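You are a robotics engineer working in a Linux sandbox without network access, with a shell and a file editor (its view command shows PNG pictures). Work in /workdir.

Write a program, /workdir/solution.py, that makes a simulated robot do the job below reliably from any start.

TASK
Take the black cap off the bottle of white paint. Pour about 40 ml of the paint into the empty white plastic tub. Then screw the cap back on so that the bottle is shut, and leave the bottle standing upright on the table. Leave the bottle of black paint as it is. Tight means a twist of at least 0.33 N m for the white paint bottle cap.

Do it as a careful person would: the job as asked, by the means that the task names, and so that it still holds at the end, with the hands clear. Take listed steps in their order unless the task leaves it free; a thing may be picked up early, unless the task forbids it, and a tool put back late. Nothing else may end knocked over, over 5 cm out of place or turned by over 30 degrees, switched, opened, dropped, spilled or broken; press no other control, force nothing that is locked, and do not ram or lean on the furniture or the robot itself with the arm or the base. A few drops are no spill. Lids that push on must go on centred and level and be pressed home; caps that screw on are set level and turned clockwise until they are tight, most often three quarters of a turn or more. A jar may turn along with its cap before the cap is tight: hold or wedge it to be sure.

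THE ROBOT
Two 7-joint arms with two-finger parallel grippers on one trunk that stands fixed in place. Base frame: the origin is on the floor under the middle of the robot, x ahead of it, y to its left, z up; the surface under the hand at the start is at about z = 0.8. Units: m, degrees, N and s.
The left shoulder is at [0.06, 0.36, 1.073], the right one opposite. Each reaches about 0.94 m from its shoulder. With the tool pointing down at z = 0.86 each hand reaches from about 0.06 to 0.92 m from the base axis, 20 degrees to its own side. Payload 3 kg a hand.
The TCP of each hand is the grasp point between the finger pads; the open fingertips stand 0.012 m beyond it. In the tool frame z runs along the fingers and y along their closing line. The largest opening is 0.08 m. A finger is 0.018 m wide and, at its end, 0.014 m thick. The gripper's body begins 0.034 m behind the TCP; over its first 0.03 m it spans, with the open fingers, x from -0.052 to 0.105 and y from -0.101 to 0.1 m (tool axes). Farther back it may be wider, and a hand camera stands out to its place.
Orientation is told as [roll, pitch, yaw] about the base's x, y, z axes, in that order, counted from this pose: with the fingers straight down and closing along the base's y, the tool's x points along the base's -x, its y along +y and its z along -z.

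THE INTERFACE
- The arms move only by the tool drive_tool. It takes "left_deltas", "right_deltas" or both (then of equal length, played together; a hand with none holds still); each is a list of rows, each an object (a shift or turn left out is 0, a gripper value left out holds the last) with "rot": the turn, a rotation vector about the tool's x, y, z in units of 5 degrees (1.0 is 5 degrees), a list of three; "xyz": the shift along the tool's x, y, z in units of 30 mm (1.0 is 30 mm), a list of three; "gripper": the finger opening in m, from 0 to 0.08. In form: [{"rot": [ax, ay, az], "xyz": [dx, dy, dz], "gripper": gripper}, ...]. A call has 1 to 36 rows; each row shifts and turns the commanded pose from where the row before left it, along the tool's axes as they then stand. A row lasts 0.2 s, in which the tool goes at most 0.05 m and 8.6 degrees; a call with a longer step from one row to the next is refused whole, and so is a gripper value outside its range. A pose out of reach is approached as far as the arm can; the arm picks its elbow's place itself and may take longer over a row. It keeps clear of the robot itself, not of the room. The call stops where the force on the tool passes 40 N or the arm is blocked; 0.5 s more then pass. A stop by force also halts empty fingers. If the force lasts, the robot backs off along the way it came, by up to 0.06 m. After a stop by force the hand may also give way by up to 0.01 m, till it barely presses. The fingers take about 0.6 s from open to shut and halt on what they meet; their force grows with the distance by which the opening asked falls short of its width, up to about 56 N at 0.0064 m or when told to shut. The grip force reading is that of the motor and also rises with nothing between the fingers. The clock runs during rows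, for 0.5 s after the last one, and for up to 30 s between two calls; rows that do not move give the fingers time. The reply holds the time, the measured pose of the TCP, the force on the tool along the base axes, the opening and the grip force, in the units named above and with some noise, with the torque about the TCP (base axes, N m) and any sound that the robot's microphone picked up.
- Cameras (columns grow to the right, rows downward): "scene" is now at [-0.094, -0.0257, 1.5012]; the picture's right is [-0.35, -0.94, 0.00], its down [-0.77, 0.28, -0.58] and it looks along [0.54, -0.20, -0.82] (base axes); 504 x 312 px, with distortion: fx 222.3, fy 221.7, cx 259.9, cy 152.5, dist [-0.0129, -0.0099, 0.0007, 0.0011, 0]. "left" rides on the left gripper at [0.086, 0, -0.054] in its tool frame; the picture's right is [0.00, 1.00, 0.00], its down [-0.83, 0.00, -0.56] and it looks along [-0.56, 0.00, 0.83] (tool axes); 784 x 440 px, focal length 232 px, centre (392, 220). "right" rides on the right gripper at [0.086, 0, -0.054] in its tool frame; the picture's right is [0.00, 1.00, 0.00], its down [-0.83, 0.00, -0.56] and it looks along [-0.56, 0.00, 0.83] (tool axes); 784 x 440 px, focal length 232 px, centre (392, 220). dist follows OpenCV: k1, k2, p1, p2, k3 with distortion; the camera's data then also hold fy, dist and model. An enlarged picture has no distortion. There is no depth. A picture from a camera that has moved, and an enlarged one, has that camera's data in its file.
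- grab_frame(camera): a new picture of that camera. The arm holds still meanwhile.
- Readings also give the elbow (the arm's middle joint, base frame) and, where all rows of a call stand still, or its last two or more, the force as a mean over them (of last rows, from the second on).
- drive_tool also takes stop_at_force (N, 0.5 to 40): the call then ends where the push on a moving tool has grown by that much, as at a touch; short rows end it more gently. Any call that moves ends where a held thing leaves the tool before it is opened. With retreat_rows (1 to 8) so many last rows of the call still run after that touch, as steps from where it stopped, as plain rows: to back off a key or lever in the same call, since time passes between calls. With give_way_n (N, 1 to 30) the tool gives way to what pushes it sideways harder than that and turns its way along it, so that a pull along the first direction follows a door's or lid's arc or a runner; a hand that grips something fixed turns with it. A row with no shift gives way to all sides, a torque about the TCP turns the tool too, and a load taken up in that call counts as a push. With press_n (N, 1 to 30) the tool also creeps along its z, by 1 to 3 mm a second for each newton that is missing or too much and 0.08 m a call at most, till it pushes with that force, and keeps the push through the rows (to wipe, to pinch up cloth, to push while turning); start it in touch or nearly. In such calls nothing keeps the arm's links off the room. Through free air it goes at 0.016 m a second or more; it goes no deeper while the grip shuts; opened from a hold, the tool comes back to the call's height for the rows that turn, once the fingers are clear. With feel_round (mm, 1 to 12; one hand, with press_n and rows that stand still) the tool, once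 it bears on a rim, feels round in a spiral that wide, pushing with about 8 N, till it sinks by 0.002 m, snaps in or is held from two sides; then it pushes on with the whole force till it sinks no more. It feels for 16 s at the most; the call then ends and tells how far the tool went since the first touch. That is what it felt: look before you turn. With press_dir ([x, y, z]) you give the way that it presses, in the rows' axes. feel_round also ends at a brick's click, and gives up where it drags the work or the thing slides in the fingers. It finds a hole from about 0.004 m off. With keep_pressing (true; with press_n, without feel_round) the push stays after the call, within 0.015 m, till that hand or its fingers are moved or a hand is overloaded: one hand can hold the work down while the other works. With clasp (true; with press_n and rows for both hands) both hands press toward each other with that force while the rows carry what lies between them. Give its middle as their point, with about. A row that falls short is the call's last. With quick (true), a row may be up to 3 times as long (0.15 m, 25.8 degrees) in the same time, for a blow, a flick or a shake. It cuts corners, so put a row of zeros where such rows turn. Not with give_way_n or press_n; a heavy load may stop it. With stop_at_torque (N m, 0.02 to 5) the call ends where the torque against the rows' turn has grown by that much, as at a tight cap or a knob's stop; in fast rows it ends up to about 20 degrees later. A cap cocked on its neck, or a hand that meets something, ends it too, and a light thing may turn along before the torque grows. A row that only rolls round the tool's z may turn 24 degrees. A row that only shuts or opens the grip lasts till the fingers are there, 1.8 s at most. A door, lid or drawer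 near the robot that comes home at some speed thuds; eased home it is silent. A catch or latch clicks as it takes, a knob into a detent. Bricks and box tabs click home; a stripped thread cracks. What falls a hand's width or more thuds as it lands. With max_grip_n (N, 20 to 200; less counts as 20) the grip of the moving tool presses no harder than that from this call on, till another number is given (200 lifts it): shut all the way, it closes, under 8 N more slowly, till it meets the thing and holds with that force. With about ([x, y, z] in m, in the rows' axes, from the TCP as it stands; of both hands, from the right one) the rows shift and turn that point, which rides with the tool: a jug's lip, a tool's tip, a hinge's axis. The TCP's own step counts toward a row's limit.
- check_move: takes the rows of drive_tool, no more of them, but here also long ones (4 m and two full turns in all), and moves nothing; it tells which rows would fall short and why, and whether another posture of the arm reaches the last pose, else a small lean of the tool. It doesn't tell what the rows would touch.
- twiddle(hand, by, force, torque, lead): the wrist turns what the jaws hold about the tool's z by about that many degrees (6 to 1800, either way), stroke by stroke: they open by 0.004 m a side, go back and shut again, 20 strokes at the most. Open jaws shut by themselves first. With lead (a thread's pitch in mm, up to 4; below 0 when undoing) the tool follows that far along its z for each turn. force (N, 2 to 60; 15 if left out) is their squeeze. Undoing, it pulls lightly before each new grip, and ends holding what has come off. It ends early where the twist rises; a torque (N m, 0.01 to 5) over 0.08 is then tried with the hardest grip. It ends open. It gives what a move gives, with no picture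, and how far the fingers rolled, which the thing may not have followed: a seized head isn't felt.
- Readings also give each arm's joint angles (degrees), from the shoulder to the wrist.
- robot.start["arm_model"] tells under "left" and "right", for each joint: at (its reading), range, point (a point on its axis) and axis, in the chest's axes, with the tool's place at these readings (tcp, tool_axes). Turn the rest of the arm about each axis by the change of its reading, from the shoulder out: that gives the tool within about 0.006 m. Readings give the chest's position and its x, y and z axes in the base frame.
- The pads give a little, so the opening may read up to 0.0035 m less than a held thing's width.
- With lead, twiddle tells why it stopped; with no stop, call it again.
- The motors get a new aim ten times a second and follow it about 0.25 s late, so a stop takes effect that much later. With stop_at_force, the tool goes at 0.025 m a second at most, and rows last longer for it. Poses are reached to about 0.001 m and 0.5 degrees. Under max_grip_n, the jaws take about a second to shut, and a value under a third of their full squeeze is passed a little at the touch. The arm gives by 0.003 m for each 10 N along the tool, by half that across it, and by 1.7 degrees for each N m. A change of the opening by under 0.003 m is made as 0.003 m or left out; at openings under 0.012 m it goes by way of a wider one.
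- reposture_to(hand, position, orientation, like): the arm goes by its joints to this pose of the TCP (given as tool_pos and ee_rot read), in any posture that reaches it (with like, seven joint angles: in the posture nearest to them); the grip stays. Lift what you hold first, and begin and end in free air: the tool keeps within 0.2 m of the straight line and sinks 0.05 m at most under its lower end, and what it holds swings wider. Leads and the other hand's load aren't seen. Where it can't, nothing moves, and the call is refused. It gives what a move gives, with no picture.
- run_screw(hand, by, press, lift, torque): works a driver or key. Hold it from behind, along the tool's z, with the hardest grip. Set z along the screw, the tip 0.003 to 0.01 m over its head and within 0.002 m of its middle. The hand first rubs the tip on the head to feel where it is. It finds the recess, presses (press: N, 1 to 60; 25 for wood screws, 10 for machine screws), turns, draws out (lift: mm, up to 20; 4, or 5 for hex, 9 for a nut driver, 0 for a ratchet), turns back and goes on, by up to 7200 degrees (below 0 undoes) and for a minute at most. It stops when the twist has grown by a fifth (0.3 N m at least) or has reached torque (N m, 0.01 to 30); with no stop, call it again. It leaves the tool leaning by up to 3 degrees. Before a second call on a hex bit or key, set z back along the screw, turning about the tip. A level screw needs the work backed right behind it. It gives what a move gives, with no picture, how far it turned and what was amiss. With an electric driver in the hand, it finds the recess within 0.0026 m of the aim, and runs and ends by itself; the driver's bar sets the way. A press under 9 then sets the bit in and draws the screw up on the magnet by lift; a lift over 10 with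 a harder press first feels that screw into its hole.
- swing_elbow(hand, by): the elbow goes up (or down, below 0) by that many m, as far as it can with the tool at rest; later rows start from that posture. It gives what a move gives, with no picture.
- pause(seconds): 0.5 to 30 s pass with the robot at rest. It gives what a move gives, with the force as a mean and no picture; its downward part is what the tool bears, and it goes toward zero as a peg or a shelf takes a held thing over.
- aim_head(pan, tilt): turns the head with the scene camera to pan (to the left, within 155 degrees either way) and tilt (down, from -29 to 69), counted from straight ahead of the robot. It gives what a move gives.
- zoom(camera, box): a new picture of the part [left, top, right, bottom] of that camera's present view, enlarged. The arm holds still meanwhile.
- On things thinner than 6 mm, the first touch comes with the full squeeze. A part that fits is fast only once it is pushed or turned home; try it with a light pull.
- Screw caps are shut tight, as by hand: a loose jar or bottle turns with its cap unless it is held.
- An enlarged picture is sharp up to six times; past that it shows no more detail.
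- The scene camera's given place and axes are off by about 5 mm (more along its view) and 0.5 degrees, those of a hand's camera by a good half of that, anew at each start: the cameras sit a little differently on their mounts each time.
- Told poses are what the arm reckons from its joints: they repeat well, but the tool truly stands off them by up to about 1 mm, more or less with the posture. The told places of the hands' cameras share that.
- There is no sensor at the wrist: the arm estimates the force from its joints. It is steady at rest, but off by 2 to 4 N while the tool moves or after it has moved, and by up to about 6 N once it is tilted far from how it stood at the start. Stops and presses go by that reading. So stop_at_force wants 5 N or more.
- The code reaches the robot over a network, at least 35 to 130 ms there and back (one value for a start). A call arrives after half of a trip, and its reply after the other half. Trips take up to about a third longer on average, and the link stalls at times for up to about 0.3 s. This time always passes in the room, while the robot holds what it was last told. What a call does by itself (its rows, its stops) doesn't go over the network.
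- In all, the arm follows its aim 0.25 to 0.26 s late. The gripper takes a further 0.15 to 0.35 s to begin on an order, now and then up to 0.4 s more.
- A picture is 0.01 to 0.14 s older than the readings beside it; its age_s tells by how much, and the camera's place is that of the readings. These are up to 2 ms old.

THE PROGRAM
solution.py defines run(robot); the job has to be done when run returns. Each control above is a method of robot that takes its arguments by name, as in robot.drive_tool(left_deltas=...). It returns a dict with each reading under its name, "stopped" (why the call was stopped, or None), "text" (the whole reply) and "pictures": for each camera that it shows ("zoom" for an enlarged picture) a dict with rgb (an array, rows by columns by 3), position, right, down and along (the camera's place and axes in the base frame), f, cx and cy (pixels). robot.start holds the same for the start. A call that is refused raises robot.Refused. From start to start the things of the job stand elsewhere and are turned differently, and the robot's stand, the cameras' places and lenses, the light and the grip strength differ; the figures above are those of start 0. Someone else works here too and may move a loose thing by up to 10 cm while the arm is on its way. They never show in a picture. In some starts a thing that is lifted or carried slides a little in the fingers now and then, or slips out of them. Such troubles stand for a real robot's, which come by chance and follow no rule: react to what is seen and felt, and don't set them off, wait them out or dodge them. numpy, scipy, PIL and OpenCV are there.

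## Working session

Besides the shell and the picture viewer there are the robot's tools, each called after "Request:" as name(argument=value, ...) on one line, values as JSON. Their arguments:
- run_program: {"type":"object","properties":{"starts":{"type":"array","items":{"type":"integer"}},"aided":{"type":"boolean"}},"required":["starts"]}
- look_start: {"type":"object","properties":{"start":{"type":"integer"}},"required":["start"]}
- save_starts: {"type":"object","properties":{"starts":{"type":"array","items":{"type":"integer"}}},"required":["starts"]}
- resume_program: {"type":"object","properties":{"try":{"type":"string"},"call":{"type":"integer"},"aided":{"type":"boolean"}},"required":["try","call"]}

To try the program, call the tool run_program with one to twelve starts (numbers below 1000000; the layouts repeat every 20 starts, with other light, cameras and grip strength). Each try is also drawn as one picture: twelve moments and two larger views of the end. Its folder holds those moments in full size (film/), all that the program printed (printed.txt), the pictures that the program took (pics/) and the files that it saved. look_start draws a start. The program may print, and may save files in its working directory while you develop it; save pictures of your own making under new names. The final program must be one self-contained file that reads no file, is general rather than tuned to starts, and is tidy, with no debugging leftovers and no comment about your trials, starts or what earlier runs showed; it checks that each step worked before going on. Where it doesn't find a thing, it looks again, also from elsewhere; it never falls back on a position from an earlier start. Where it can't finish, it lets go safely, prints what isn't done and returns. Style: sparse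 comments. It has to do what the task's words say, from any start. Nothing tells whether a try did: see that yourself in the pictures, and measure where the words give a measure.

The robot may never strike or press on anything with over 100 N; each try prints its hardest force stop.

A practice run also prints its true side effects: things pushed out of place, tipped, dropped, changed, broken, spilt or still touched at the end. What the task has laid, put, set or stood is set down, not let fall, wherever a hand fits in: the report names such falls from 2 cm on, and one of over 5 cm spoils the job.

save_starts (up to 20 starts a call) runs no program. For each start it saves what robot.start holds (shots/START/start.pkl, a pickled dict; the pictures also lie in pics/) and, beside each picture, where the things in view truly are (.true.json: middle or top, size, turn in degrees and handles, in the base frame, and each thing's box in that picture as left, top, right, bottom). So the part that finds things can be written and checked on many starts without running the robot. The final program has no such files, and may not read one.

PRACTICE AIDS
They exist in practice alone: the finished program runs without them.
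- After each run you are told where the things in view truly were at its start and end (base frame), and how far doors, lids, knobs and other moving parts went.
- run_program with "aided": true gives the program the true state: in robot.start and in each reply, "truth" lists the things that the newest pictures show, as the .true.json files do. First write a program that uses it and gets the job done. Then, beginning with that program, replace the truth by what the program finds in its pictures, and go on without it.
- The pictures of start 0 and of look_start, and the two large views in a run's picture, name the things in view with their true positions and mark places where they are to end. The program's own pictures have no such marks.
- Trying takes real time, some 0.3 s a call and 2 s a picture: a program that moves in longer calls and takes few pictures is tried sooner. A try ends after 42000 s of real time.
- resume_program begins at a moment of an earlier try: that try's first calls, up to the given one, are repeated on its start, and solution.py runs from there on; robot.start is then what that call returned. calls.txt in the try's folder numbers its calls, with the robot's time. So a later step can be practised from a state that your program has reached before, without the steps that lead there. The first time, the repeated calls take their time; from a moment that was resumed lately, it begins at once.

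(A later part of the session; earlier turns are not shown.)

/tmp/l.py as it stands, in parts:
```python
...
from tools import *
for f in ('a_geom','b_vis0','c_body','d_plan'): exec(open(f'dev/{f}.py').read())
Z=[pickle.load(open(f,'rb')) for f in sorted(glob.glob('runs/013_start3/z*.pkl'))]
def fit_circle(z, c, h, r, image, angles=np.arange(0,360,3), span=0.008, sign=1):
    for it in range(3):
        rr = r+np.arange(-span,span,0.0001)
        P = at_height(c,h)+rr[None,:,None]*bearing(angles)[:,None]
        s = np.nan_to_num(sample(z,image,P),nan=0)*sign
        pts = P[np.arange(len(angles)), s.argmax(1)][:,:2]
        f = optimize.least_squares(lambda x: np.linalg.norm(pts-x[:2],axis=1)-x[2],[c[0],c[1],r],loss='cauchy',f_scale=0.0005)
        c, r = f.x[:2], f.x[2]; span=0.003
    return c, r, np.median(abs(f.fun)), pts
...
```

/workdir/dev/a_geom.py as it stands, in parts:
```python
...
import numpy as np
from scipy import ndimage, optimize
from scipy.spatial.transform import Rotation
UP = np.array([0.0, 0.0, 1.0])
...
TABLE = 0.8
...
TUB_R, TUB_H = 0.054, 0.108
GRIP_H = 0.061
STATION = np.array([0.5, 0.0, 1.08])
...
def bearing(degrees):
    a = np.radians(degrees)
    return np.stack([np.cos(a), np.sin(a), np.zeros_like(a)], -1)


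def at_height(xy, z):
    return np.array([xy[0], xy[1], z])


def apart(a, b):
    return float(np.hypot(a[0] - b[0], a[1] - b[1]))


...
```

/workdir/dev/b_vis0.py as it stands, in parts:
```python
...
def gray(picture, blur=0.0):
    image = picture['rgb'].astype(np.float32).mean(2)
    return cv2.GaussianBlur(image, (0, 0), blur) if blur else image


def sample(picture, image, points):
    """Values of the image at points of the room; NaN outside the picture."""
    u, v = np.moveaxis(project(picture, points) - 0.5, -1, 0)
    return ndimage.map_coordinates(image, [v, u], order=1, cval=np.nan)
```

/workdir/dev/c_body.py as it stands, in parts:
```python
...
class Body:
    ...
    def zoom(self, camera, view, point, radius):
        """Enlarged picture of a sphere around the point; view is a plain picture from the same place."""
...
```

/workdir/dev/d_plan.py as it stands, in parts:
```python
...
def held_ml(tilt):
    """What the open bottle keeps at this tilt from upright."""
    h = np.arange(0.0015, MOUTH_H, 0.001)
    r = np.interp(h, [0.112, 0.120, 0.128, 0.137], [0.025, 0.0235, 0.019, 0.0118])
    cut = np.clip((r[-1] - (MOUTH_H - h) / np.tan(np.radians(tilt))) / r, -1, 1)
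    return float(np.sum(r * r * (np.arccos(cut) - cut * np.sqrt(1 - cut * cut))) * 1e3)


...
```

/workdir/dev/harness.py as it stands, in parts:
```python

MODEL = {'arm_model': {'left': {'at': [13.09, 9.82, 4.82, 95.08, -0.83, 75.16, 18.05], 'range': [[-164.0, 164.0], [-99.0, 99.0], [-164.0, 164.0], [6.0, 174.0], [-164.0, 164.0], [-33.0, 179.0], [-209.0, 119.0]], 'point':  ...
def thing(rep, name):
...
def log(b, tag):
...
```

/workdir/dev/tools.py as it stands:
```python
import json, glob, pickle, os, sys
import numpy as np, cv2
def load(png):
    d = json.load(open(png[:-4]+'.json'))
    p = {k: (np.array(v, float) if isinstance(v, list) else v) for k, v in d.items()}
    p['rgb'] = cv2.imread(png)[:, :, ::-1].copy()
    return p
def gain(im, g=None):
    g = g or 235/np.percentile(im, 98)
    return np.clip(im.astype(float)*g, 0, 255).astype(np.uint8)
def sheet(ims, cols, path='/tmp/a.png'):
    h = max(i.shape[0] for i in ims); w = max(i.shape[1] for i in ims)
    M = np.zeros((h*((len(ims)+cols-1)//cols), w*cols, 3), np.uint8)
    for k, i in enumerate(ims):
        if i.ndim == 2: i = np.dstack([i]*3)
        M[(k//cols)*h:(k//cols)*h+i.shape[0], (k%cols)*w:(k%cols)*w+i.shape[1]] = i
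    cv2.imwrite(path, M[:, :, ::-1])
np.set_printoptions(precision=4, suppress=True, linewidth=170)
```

```bash
cd /workdir; cat > /tmp/m.py <<'EOF'
import sys; sys.path.insert(0,'dev')
from tools import *
for f in ('a_geom','b_vis0','c_body','d_plan'): exec(open(f'dev/{f}.py').read())
src=open('/tmp/l.py').read(); exec(src[src.index('def fit_circle'):src.index('rows=[]')])
def rim(z):
    g=np.log(gray(z,0.8)+5); gx,gy=np.gradient(g); mag=cv2.GaussianBlur(np.hypot(gx,gy),(0,0),2.0)
    return fit_circle(z,z['T'],0.908,0.054,mag)[0]
gx,gy=np.meshgrid(np.arange(-0.045,0.045,0.0005),np.arange(-0.045,0.045,0.0005)); inside=np.hypot(gx,gy)<0.041
if __name__=='__main__':
  ims=[]
  for run in ('014','015'):
    Z=[pickle.load(open(f,'rb')) for f in sorted(glob.glob(f'runs/{run}_start3/z*.pkl'))]
    c=rim(Z[0]); P=at_height(c,0.8075)+np.stack([gx,gy,0*gx],-1)
    ref=sample(Z[0],gray(Z[0],1.5),P)
    for z in Z[1:]:
        if z['tag'][0]=='o' and z['tag']!='on': continue
        g=sample(z,gray(z,1.5),P); m=(g>1.5*ref+4)&inside
        print(run,z['tag'],z['t'],round(z['tilt'],1),round(held_ml(z['tilt']),1),'cover %.3f'%(m.sum()/inside.sum()))
        im=gain(np.dstack([g]*3),2.5).copy(); cv2.putText(im,'%s %.1f'%(z['tag'],z['tilt']),(5,15),0,0.5,(255,255,0),1); ims.append(im)
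  sheet(ims,9)
EOF
python3 /tmp/m.py; cat runs/014_start3/log.txt | awk '{print $1,$2,$3,$6}' | tr -d ']' | paste - - - - - | head -30
```

```text
014 s1 135.8 77.9 170.5 cover 0.000
014 s8 144.1 77.9 170.5 cover 0.000
014 s45 180.4 77.9 170.5 cover 0.000
014 s1 183.2 78.5 165.0 cover 0.000
014 s8 191.5 78.5 165.0 cover 0.000
014 s45 227.8 78.5 165.0 cover 0.000
014 s1 230.6 79.0 160.3 cover 0.052
014 s8 238.9 79.0 160.3 cover 0.109
014 s45 275.3 79.0 160.3 cover 0.066
014 s1 278.0 79.5 155.5 cover 0.143
014 s8 286.3 79.5 155.5 cover 0.333
014 s45 322.7 79.5 155.5 cover 0.271
014 s1 325.4 80.0 150.6 cover 0.374
014 s8 333.8 80.0 150.6 cover 0.481
014 s45 370.1 80.0 150.6 cover 0.401
014 s1 372.9 80.5 145.7 cover 0.539
014 s8 381.3 80.5 145.7 cover 0.741
014 s45 417.6 80.5 145.7 cover 0.677
014 s1 420.3 81.0 140.7 cover 0.736
014 s8 428.7 81.0 140.7 cover 0.875
014 s45 465.0 81.0 140.7 cover 0.844
014 s1 467.7 81.5 135.7 cover 0.841
014 s8 476.1 81.5 135.7 cover 0.842
014 s45 512.4 81.5 135.7 cover 0.842
014 s1 515.1 82.0 130.6 cover 0.875
014 s8 523.5 82.0 130.6 cover 1.000
014 s45 559.8 82.0 130.6 cover 0.996
015 on 116.2 80.2 148.6 cover 0.207
015 back 117.4 75.3 191.2 cover 0.270
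015 still 119.2 75.3 191.2 cover 0.324
015 still 121.9 75.3 191.2 cover 0.319
015 still 126.6 75.3 191.2 cover 0.318
015 still 135.3 75.3 191.2 cover 0.322
015 still 161.1 75.3 191.2 cover 0.266
015 on 164.8 81.1 139.7 cover 0.435
015 back 165.9 76.0 186.3 cover 0.519
015 still 167.7 76.1 185.5 cover 0.524
015 still 170.4 76.1 185.5 cover 0.506
015 still 175.1 76.1 185.5 cover 0.524
015 still 183.8 76.1 185.5 cover 0.512
015 still 209.6 76.1 185.5 cover 0.477
133.0 77.4 20 -3.33	135.8 77.9 1 -2.09	138.5 77.9 2 -2.09	144.1 77.9 5 -2.07	154.8 77.9 10 -2.08
180.4 77.9 25 -2.08	183.2 78.5 1 -1.96	185.9 78.5 2 -1.96	191.5 78.5 5 -1.99	202.2 78.5 10 -2.03
227.8 78.5 25 -1.96	230.6 79.0 1 -2.23	233.3 79.0 2 -2.2	238.9 79.0 5 -2.22	249.7 79.0 10 -2.19
275.3 79.0 25 -2.16	278.0 79.5 1 -2.59	280.7 79.5 2 -2.57	286.3 79.5 5 -2.56	297.1 79.5 10 -2.54
322.7 79.5 25 -2.54	325.4 80.0 1 -3.3	328.2 80.0 2 -3.29	333.8 80.0 5 -3.29	344.5 80.0 10 -3.31
370.1 80.0 25 -3.3	372.9 80.5 1 -3.41	375.7 80.5 2 -3.41	381.3 80.5 5 -3.36	392.0 80.5 10 -3.3
417.6 80.5 25 -3.31	420.3 81.0 1 -2.7	423.1 81.0 2 -2.69	428.7 81.0 5 -2.68	439.4 81.0 10 -2.62
465.0 81.0 25 -2.64	467.7 81.5 1 -2.08	470.5 81.5 2 -2.1	476.1 81.5 5 -2.08	486.8 81.5 10 -2.07
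512.4 81.5 25 -2.07	515.1 82.0 1 -1.52	517.9 82.0 2 -1.5	523.5 82.0 5 -1.45	534.2 82.0 10 -1.43
559.8 82.0 25 -1.43	564.6 82.8 1 -0.75	567.2 82.8 2 -0.74	572.8 82.8 5 -0.74	583.6 82.8 10 -0.7
609.2 82.8 25 -0.67	611.9 83.7 1 -1.32	614.5 83.7 2 -1.32	620.1 83.7 5 -1.32	630.9 83.7 10 -1.35
656.5 83.7 25 -1.36	659.2 84.5 1 -0.72	661.8 84.5 2 -0.69	667.5 84.5 5 -0.66	678.2 84.5 10 -0.62
703.8 84.5 25 -0.58	706.5 85.0 1 -0.97	709.1 85.0 2 -0.96	714.7 85.0 5 -0.92	725.5 85.0 10 -0.93
751.1 85.0 25 -0.95	753.8 86.0 1 -1.2	756.4 86.0 2 -1.17	762.0 86.0 5 -1.16	772.8 86.0 10 -1.11
798.4 86.0 25 -1.05	801.1 87.5 1 -0.47	803.7 87.5 2 -0.46	809.3 87.5 5 -0.41	820.0 87.5 10 -0.36
845.6 87.5 25 -0.3	848.4 89.2 1 -0.96	851.0 89.2 2 -0.93	856.6 89.2 5 -0.87	867.3 89.2 10 -0.81
892.9 89.2 25 -0.83	895.7 90.5 1 -1.79	898.3 90.5 2 -1.77	903.9 90.5 5 -1.73	914.6 90.5 10 -1.69
940.2 90.5 25 -1.68	942.9 91.9 1 -0.78	945.5 91.9 2 -0.79	951.1 91.9 5 -0.77	961.9 91.9 10 -0.75
987.5 91.9 25 -0.76				
```

View /tmp/a.png

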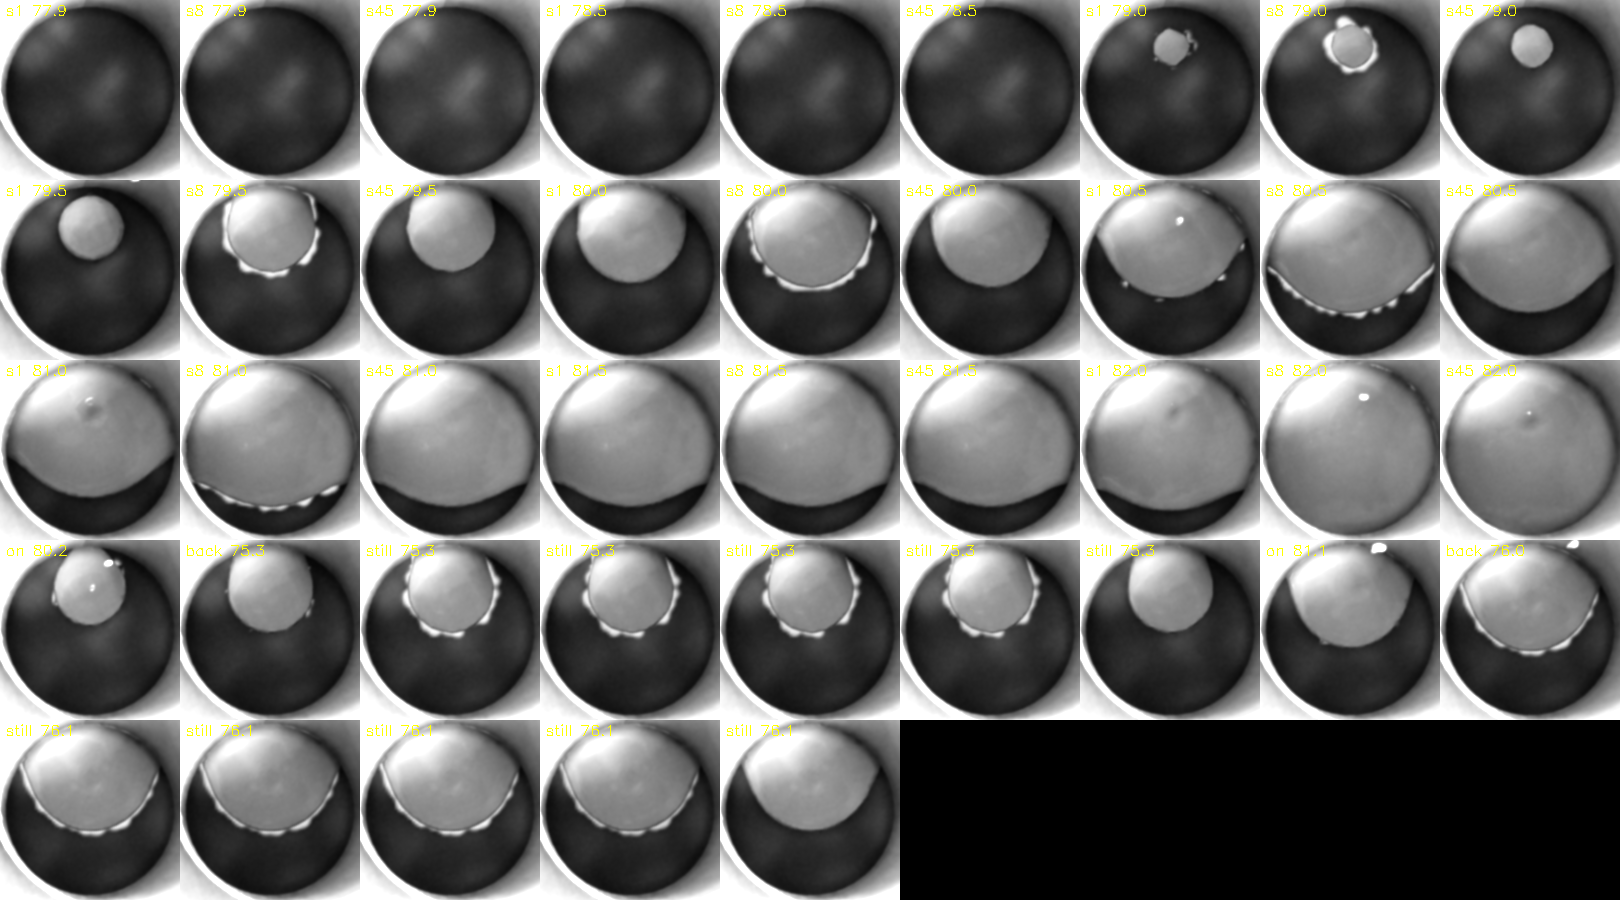

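```bash
cd /workdir; cat > /tmp/n.py <<'EOF'
import sys; sys.path.insert(0,'/tmp')
from m import *
Z=[pickle.load(open(f,'rb')) for f in sorted(glob.glob(f'runs/014_start3/z*.pkl'))]
E=pickle.load(open('runs/013_start3/z001.pkl','rb'))
rows=[]
for z in [E]+[z for z in Z if z['tag'] in ('o','o45','o8')]:
    c=rim(z) if z is E or z['tag']=='o' else c
    az=np.degrees(np.arctan2(*(c-z['position'][:2])[::-1]))
    hs=np.arange(0.0,0.030,0.0001); an=az+np.arange(-55,55,0.6)
    P=at_height(c,0.8)+hs[:,None,None]*UP+(0.0415+(0.0535-0.0415)*(hs-0.002)/0.106)[:,None,None]*bearing(an)[None]
    U=np.nan_to_num(sample(z,gray(z,0.5),P))
    prof=np.median(np.log(U+3),1); d=np.gradient(ndimage.gaussian_filter1d(prof,2))
    k=d.argmax() if z is E else d.argmin()
    print(z['tag'],round(z['tilt'],1),round(held_ml(z['tilt']),1),'edge %.1f'%(hs[k]*1000))
    im=gain(np.dstack([U[::-1]]*3),2.6).copy(); cv2.putText(im,'%s %.1f'%(z['tag'],z['tilt']),(5,15),0,0.5,(255,255,0),1)
    for k in range(0,30,5): y=int((0.03-k/1000)/0.0001); cv2.line(im,(0,y),(10,y),(255,0,0),1)
    rows.append(im)
sheet(rows,10)
EOF
python3 /tmp/n.py
```

```text
empty_0.2 62.1 236.9 edge 5.4
o 82.0 130.6 edge 11.1
o8 82.8 122.4 edge 13.4
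o45 82.8 122.4 edge 12.3
o8 83.7 113.2 edge 12.3
o45 83.7 113.2 edge 12.3
o8 84.5 105.0 edge 13.7
o45 84.5 105.0 edge 14.2
o8 85.0 99.9 edge 14.9
o45 85.0 99.9 edge 14.9
o8 86.0 89.8 edge 15.5
o45 86.0 89.8 edge 17.2
o8 87.5 74.9 edge 17.8
o45 87.5 74.9 edge 19.0
o8 89.2 58.7 edge 19.7
o45 89.2 58.7 edge 21.2
o8 90.5 47.0 edge 21.7
o45 90.5 47.0 edge 23.3
o8 91.9 35.2 edge 23.6
o45 91.9 35.2 edge 24.5
```

View /tmp/a.png

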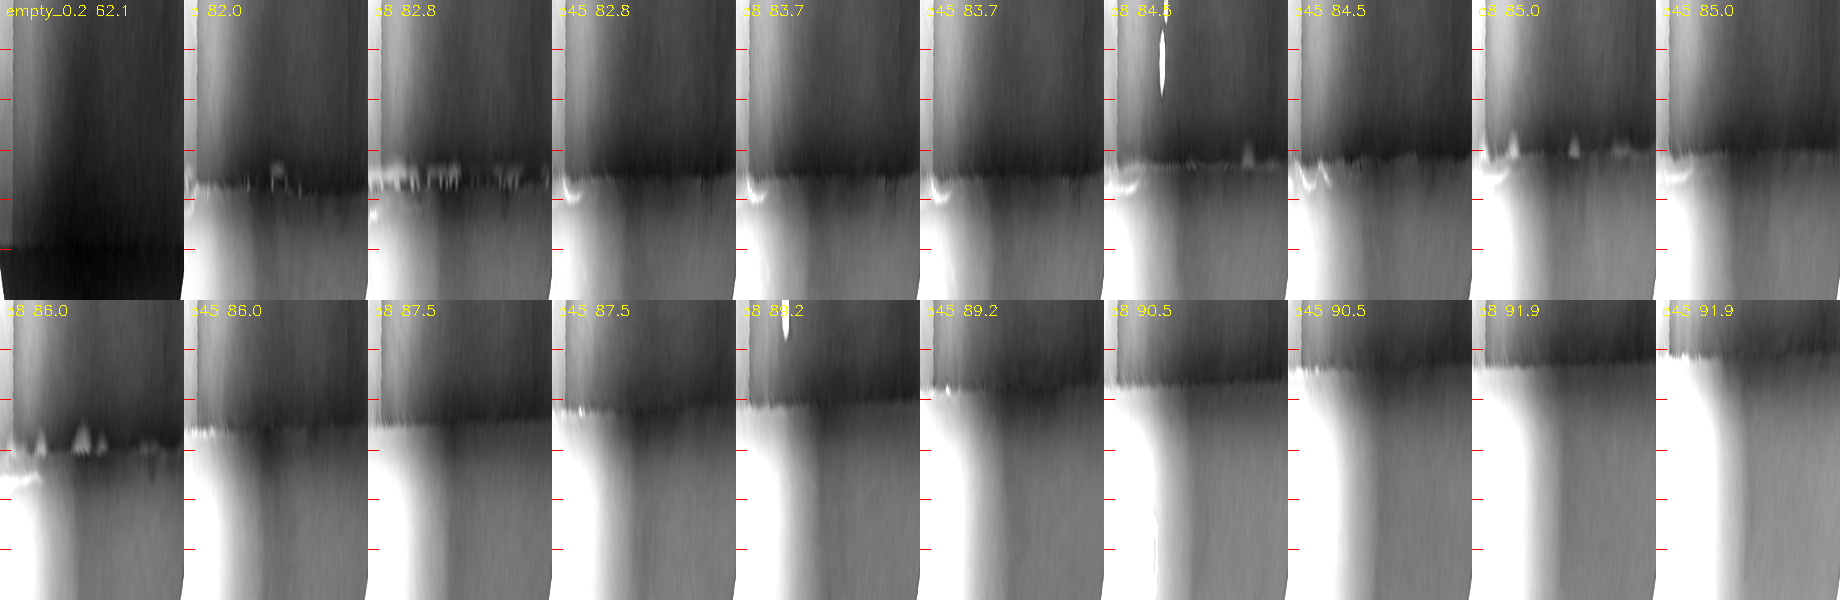

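```bash
cd /workdir; python3 - <<'EOF'
import sys; sys.path.insert(0,'dev')
from tools import *
ims=[]
for s in (7,6,1008):
    f=sorted(glob.glob(f'runs/011_start{s}/pics/*zoom.png'))
    print([os.path.basename(x) for x in f])
    for k in (0,1,2,6,7,9):
        im=load(f[k])['rgb']; ims.append(cv2.resize(gain(im),(588,330),interpolation=cv2.INTER_AREA))
sheet(ims,3)
EOF
```

```text
['009_zoom.png', '012_zoom.png', '018_zoom.png', '033_zoom.png', '036_zoom.png', '043_zoom.png', '058_zoom.png', '060_zoom.png', '067_zoom.png', '077_zoom.png']
['010_zoom.png', '013_zoom.png', '018_zoom.png', '034_zoom.png', '038_zoom.png', '042_zoom.png', '058_zoom.png', '060_zoom.png', '067_zoom.png', '078_zoom.png']
['009_zoom.png', '012_zoom.png', '018_zoom.png', '033_zoom.png', '036_zoom.png', '043_zoom.png', '058_zoom.png', '060_zoom.png', '068_zoom.png', '079_zoom.png']
```

View /tmp/a.png

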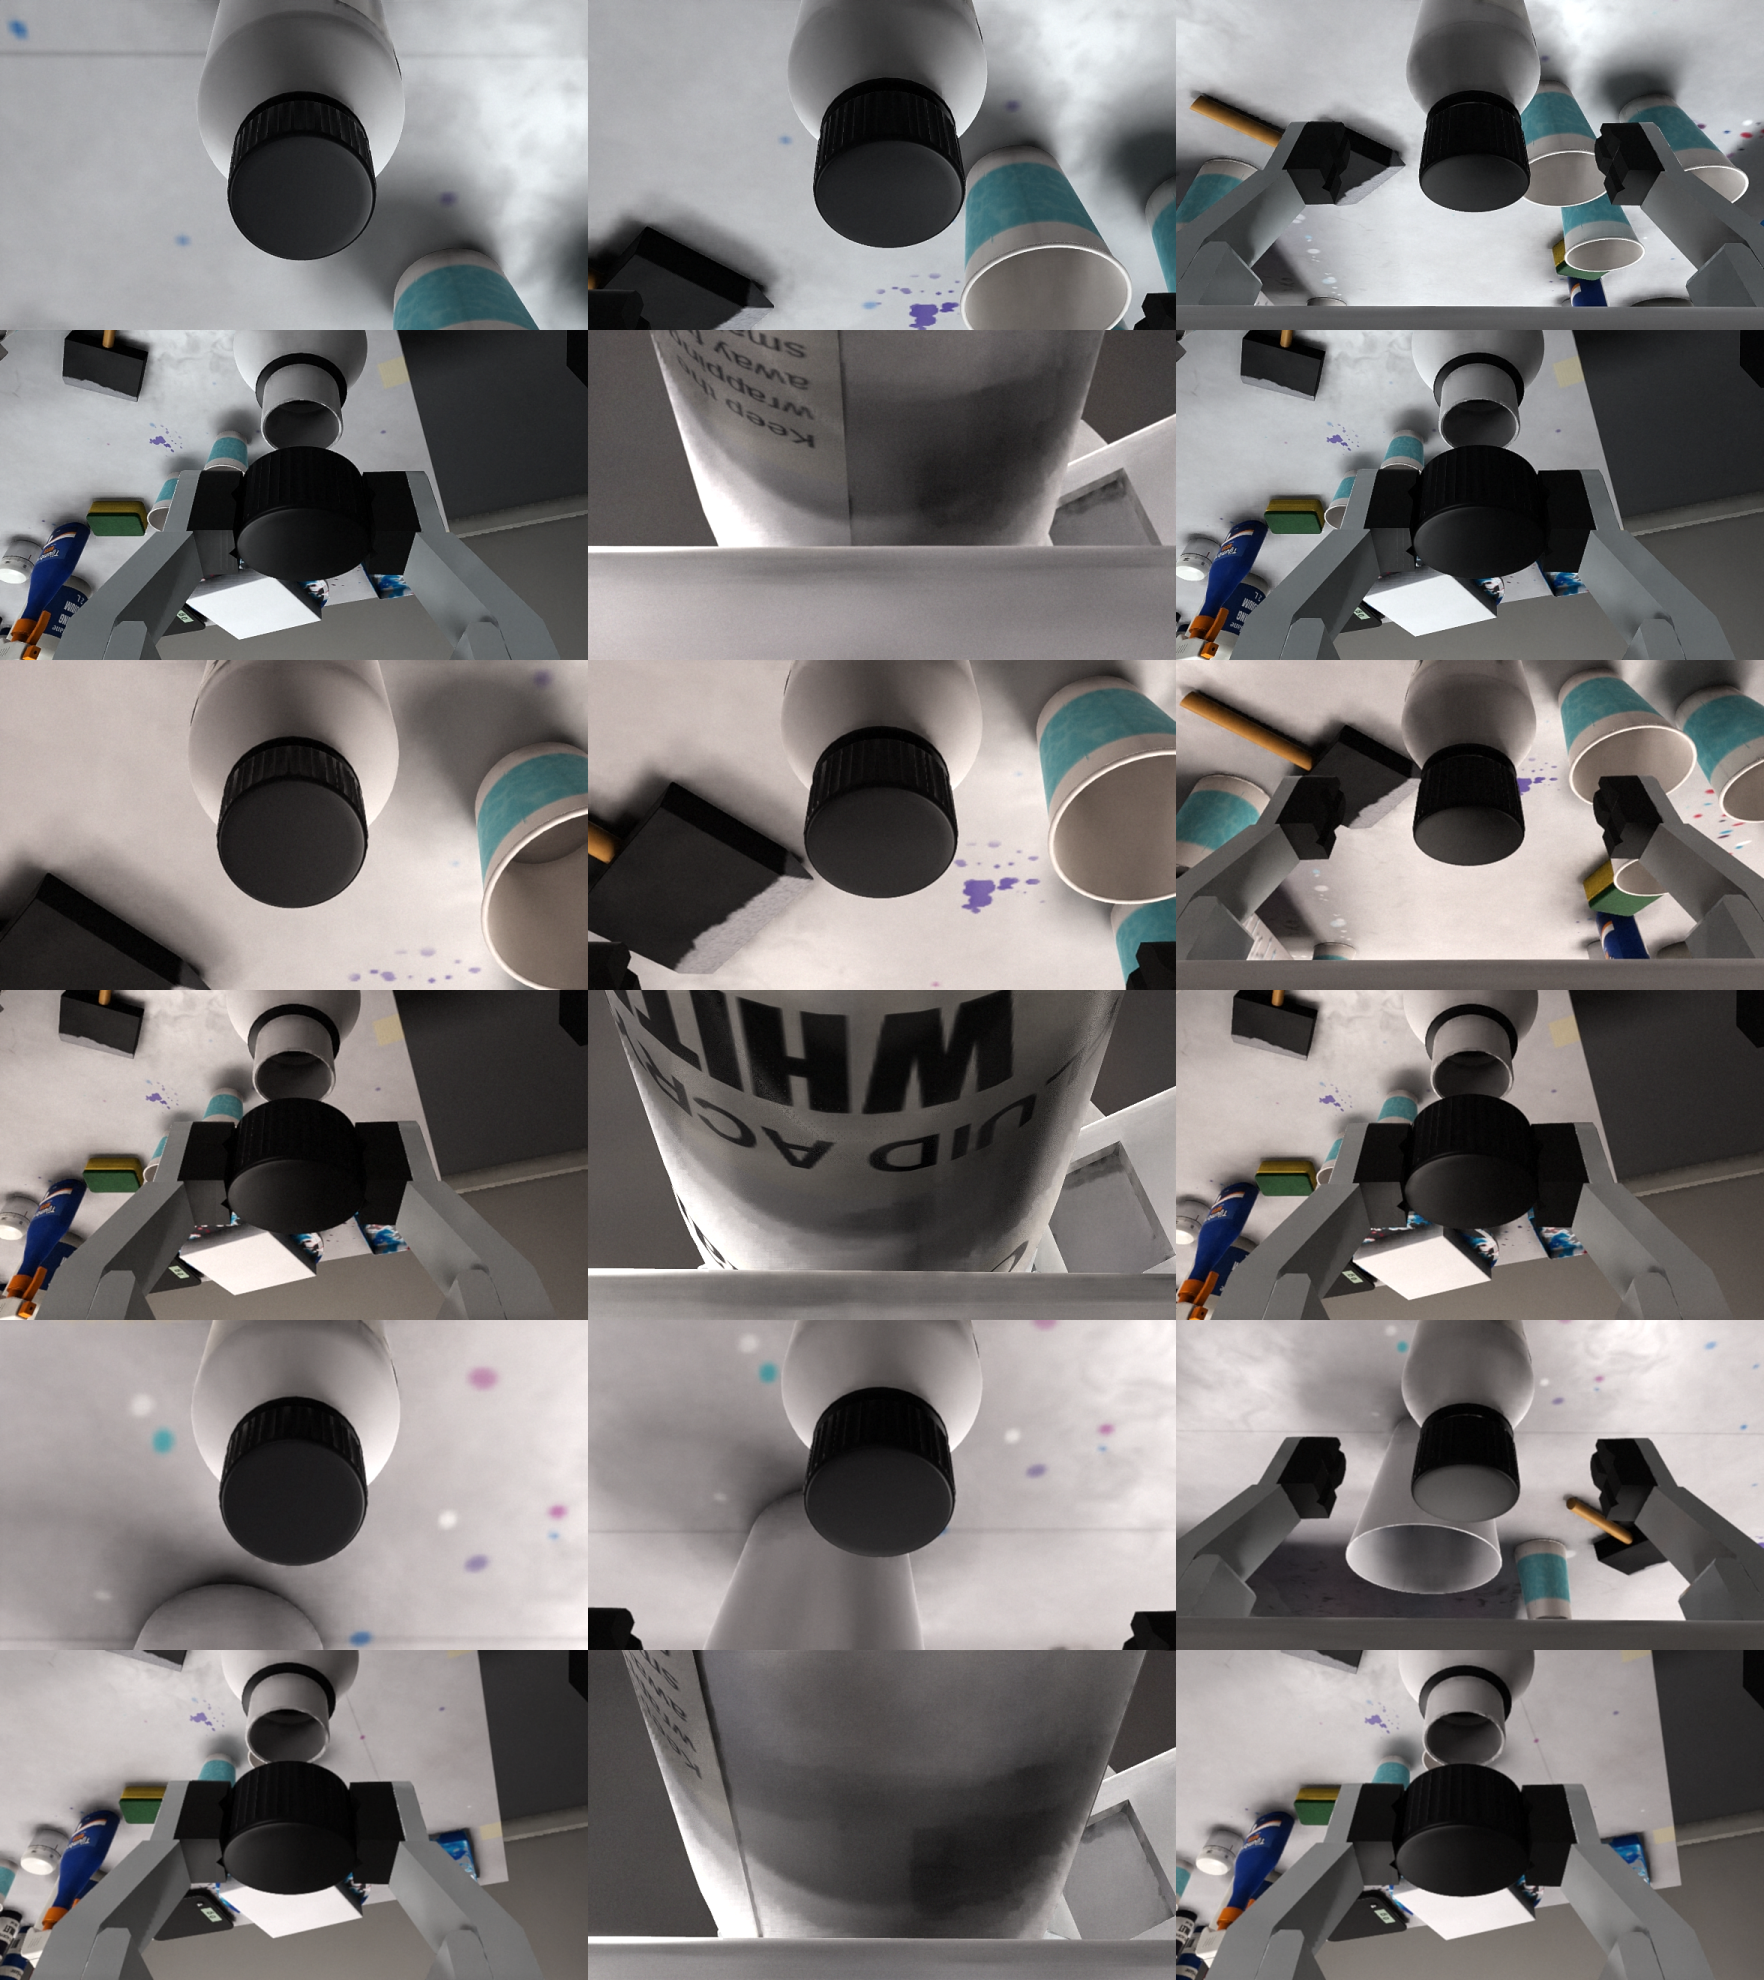

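```bash
cd /workdir; cat > dev/b_vis.py <<'EOF'
# Pictures

def project(picture, points):
    d = np.asarray(points, float) - picture['position']
    depth = np.maximum(d @ picture['along'], 1e-3)
    return np.stack([picture['cx'] + picture['f'] * (d @ picture['right']) / depth,
                     picture['cy'] + picture['f'] * (d @ picture['down']) / depth], -1)


def reader(picture, blur):
    """Function that gives the log brightness at points of the room, NaN outside the picture."""
    image = cv2.GaussianBlur(picture['rgb'].astype(np.float32).mean(2), (0, 0), blur)
    image = np.log(image + 0.04 * np.percentile(image, 90) + 1)

    def read(points):
        u, v = np.moveaxis(project(picture, points) - 0.5, -1, 0)
        return ndimage.map_coordinates(image, [v, u], order=1, cval=np.nan)
    return read


def grid(low, high, step):
    x, y = np.meshgrid(np.arange(low[0], high[0], step), np.arange(low[1], high[1], step), indexing='ij')
    return np.stack([x, y, np.zeros_like(x)], -1)


def facing(picture, point):
    d = picture['position'] - point
    return np.degrees(np.arctan2(d[..., 1], d[..., 0]))


def bottle_probe(picture, places):
    read, front = reader(picture, 0.6), facing(picture, places)
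    return lambda h, r, angles: np.array([read(places + (TABLE + h) * UP + r * bearing(front + a)) for a in angles])


def white_bottle_score(picture, places):
    """A dark cap, free on its sides, on a light body."""
    probe = bottle_probe(picture, places)
    cap = np.r_[probe(0.159, 0.009, (0, 90, 180, 270)), probe(0.15, 0.012, (-45, 45))].mean(0)
    body = np.r_[probe(0.118, 0.024, (-50, 0, 50)), probe(0.08, 0.026, (-40, 40))].mean(0)
    around = np.sort(probe(0.157, 0.023, (75, 110, 145, 180, 215, 250, 285)), axis=0)[2]
    return np.minimum(body, around) - cap


def black_bottle_score(picture, places):
    """A light cap on a dark shoulder, free on its sides."""
    probe = bottle_probe(picture, places)
    cap = probe(0.159, 0.009, (0, 90, 180, 270)).min(0)
    shoulder = probe(0.115, 0.023, (-65, -30, 0, 30, 65)).max(0)
    around = probe(0.12, 0.036, (-100, 100)).min(0)
    return np.minimum(cap, around) - shoulder


def tub_score(picture, places):
    """How well the edges at the rim's height follow a circle of the tub's size; places is a grid."""
    step, pad = (places[1, 0, 0] - places[0, 0, 0]) / 2, 32
    fine = places[0, 0] + step * grid([-pad, -pad], 2 * np.array(places.shape[:2]) + pad, 1)
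    dx, dy = np.gradient(reader(picture, 0.7)(fine + (TABLE + TUB_H) * UP))
    edges = np.nan_to_num(dx + 1j * dy)
    edges = edges ** 2 / (np.abs(edges) ** 2 + (10 * step) ** 2)
    offsets = step * grid([-pad, -pad], [pad + 1, pad + 1], 1) @ [1, 1j, 0]
    ring = np.exp(-0.5 * ((np.abs(offsets) - TUB_R) / 0.002) ** 2)
    votes = signal.fftconvolve(edges, ring / ring.sum() * np.exp(-2j * np.angle(offsets)), 'valid')
    return 3 * votes.real[::2, ::2]


def search(score, pictures, low, high):
    """Place on the table that the pictures agree on best, and their mean score from 0 to about 1."""
    places = grid(low, high, 0.004)
    total = 0
    for picture in pictures:
        votes = ndimage.maximum_filter(np.nan_to_num(score(picture, places)), 3)
        total = total + np.tanh(np.maximum(votes, 0)) / len(pictures)
    best = np.unravel_index(ndimage.gaussian_filter(total, 1).argmax(), total.shape)
    return places[best], float(total[best])


def fit_circle(picture, guess, radius, angles, reach, contrast):
    """Middle of the level circle whose outside differs most from its inside, and that contrast."""
    middle, spokes = np.array(guess, float), bearing(angles)
    pixel = np.linalg.norm(middle - picture['position']) / picture['f']
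    for step in (reach / 12, reach / 48, reach / 192):
        gap = max(step, 1.5 * pixel)
        read = reader(picture, 0.6 * gap / pixel)
        tries = middle + step * grid([-12, -12], [13, 13], 1).reshape(-1, 1, 3)
        scores = contrast(np.nan_to_num(read(tries + (radius + gap) * spokes) - read(tries + (radius - gap) * spokes)))
        middle = tries[scores.mean(1).argmax(), 0]
    return middle, float(scores.mean(1).max())


def fit_ring(picture, guess, reach):
    """The black ring under the cap, by its edge on the white shoulder."""
    angles = facing(picture, guess) + np.arange(-70, 71, 4)
    return fit_circle(picture, guess, RING_R, angles, reach, np.tanh)


def fit_rim(picture, tub, reach):
    return fit_circle(picture, at_height(tub, TABLE + TUB_H), TUB_R, np.arange(0, 360, 4), reach,
                      lambda change: np.tanh(5 * np.abs(change)))


EOF
sed -i 's/from scipy import ndimage, optimize/from scipy import ndimage, optimize, signal/; s/^GRIP_H = 0.061/RING_R, RING_H = 0.015, 0.139\nGRIP_H = 0.061/' dev/a_geom.py
cat > dev/truth.py <<'EOF'
import glob, json, numpy as np
def layout(s):
    tr = {}
    for f in glob.glob(f'/workdir/shots/{s%20}/pics/*.true.json'):
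        d = json.load(open(f)); d = d['things'] if isinstance(d, dict) and 'things' in d else d
        for t in d: tr[t['name']] = np.array(t['centre'])
    return tr
EOF
cat > /tmp/t1.py <<'EOF'
import sys, time, re; sys.path.insert(0,'dev')
from tools import *; from truth import layout
for f in ('a_geom','b_vis'): exec(open(f'dev/{f}.py').read())
for d in sorted(glob.glob('runs/011_*')+glob.glob('runs/008_*')+glob.glob('runs/007_*')):
    s=int(d.split('start')[1]); tr=layout(s)
    f=[x for x in sorted(glob.glob(d+'/pics/*.png')) if '000_' not in x]
    P=[load([x for x in f if x.endswith(h+'.png')][0]) for h in ('left','right')]
    out=[]; t=time.time()
    for name,sc in (('white paint bottle',white_bottle_score),('used mixing tub',tub_score),('black paint bottle',black_bottle_score)):
        p,v=search(sc,P,(0.28,-0.8),(0.9,0.5))
        places=grid((0.28,-0.8),(0.9,0.5),0.004); far=np.linalg.norm(places[...,:2]-tr.get(name,p)[:2],axis=-1)>0.03
        p2,v2=search(lambda a,b: sc(a,b)*far,P,(0.28,-0.8),(0.9,0.5))
        out.append('%s err %4.0f s %.2f 2nd %.2f'%(name[:5],1000*apart(p,tr.get(name,p)),v,v2))
    print(d[5:],*out,'%.1fs'%((time.time()-t)/2),sep=' | ')
EOF
python3 /tmp/t1.py
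```

```text
007_start0 | white err    1 s 0.91 2nd 0.52 | used  err    9 s 0.92 2nd 0.69 | black err    2 s 0.96 2nd 0.51 | 0.6s
008_start1 | white err    1 s 0.91 2nd 0.49 | used  err    1 s 0.96 2nd 0.75 | black err  407 s 0.59 2nd 0.59 | 0.7s
008_start2 | white err    5 s 0.92 2nd 0.62 | used  err    3 s 0.97 2nd 0.69 | black err    6 s 0.96 2nd 0.59 | 0.7s
008_start3 | white err    3 s 0.89 2nd 0.63 | used  err    4 s 0.97 2nd 0.65 | black err    8 s 0.96 2nd 0.63 | 0.6s
008_start4 | white err    8 s 0.88 2nd 0.85 | used  err    7 s 0.98 2nd 0.75 | black err  365 s 0.70 2nd 0.70 | 0.6s
008_start5 | white err    1 s 0.88 2nd 0.48 | used  err    3 s 0.97 2nd 0.72 | black err  502 s 0.61 2nd 0.61 | 0.6s
008_start6 | white err    6 s 0.81 2nd 0.59 | used  err    3 s 0.97 2nd 0.68 | black err    2 s 0.97 2nd 0.68 | 0.6s
011_start1008 | white err    3 s 0.95 2nd 0.52 | used  err    3 s 0.97 2nd 0.75 | black err    6 s 0.97 2nd 0.51 | 0.6s
011_start13 | white err    9 s 0.86 2nd 0.68 | used  err    3 s 0.98 2nd 0.70 | black err    0 s 0.96 2nd 0.58 | 0.6s
011_start2009 | white err    4 s 0.89 2nd 0.54 | used  err    2 s 0.97 2nd 0.71 | black err  344 s 0.58 2nd 0.58 | 0.6s
011_start3 | white err    3 s 0.89 2nd 0.61 | used  err    4 s 0.97 2nd 0.67 | black err    8 s 0.95 2nd 0.55 | 0.6s
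011_start30010 | white err    3 s 0.86 2nd 0.53 | used  err    3 s 0.96 2nd 0.71 | black err    0 s 0.98 2nd 0.48 | 0.6s
011_start411 | white err    3 s 0.92 2nd 0.49 | used  err    2 s 0.97 2nd 0.69 | black err  273 s 0.53 2nd 0.53 | 0.7s
011_start6 | white err    6 s 0.81 2nd 0.58 | used  err    3 s 0.97 2nd 0.69 | black err    2 s 0.97 2nd 0.68 | 0.6s
011_start7 | white err   10 s 0.83 2nd 0.58 | used  err    5 s 0.89 2nd 0.74 | black err    4 s 0.94 2nd 0.61 | 0.6s
```

```bash
cd /workdir; cat > /tmp/t2.py <<'EOF'
import sys, time, re; sys.path.insert(0,'dev')
from tools import *; from truth import layout
for f in ('a_geom','b_vis'): exec(open(f'dev/{f}.py').read())
crops=[]
for d in sorted(glob.glob('runs/011_*')+glob.glob('runs/008_*')+glob.glob('runs/007_*')):
    s=int(d.split('start')[1]); tr=layout(s)
    f=[x for x in sorted(glob.glob(d+'/pics/*.png')) if '000_' not in x]
    P=[load([x for x in f if x.endswith(h+'.png')][0]) for h in ('left','right')]
    out=[]
    for name,sc in (('white paint bottle',white_bottle_score),('used mixing tub',tub_score),('black paint bottle',black_bottle_score)):
        if name not in tr: continue
        places=grid((0.28,-0.8),(0.9,0.5),0.004); far=np.linalg.norm(places[...,:2]-tr[name][:2],axis=-1)>0.03
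        o=name[:5]
        for pic in P:
            p,v=search(lambda a,b: sc(a,b)*~far,[pic],(0.28,-0.8),(0.9,0.5))
            p2,v2=search(lambda a,b: sc(a,b)*far,[pic],(0.28,-0.8),(0.9,0.5))
            o+=' %.2f/%.2f'%(v,v2)
        out.append(o)
        if name[0]=='w':
            p2,v2=search(lambda a,b: sc(a,b)*far,P,(0.28,-0.8),(0.9,0.5))
            for pic in P:
                u,v=project(pic,at_height(p2,0.955)).astype(int); im=np.pad(pic['rgb'],((50,50),(50,50),(0,0)))
                u,v=np.clip(u,0,783),np.clip(v,0,439); c=cv2.resize(im[v:v+100,u:u+100],(160,160)); cv2.circle(c,(80,80),3,(255,0,0),1); cv2.putText(c,'%.2f'%v2,(2,14),0,0.5,(255,255,0)); crops.append(c)
    print(d[5:],*out,sep=' | ')
sheet(crops,10)
EOF
python3 /tmp/t2.py
```

```text
007_start0 | white 0.92/0.91 0.93/0.85 | used  0.91/0.89 0.96/0.85 | black 0.95/0.89 0.97/0.87
008_start1 | white 0.92/0.87 0.90/0.87 | used  0.93/0.89 0.99/0.90 | black 0.00/0.89 0.97/0.86
008_start2 | white 0.92/0.91 0.92/0.89 | used  0.96/0.89 0.99/0.92 | black 0.95/0.88 0.97/0.88
008_start3 | white 0.91/0.95 0.87/0.82 | used  0.95/0.86 0.99/0.90 | black 0.98/0.89 0.96/0.85
008_start4 | white 0.90/0.85 0.86/0.90 | used  0.98/0.91 0.98/0.87 | black 0.00/0.89 0.98/0.86
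008_start5 | white 0.90/0.97 0.87/0.93 | used  0.96/0.87 0.99/0.90 | black 0.00/0.89 0.97/0.86
008_start6 | white 0.77/0.89 0.88/0.91 | used  0.97/0.91 0.98/0.89 | black 0.97/0.88 0.98/0.88
011_start1008 | white 0.95/0.89 0.94/0.89 | used  0.96/0.91 0.98/0.93 | black 0.97/0.90 0.98/0.87
011_start13 | white 0.91/0.90 0.81/0.87 | used  0.98/0.89 0.98/0.89 | black 0.98/0.90 0.97/0.85
011_start2009 | white 0.93/0.97 0.85/0.93 | used  0.97/0.89 0.98/0.93 | black 0.00/0.93 0.98/0.88
011_start3 | white 0.92/0.95 0.87/0.81 | used  0.95/0.86 0.99/0.90 | black 0.98/0.89 0.95/0.85
011_start30010 | white 0.85/0.90 0.87/0.88 | used  0.95/0.86 0.98/0.89 | black 0.98/0.89 0.98/0.87
011_start411 | white 0.93/0.85 0.92/0.91 | used  0.97/0.87 0.97/0.92 | black 0.00/0.88 0.98/0.87
011_start6 | white 0.79/0.90 0.88/0.92 | used  0.97/0.90 0.97/0.87 | black 0.97/0.88 0.98/0.87
011_start7 | white 0.78/0.90 0.91/0.91 | used  0.88/0.89 0.89/0.92 | black 0.96/0.90 0.92/0.86
```

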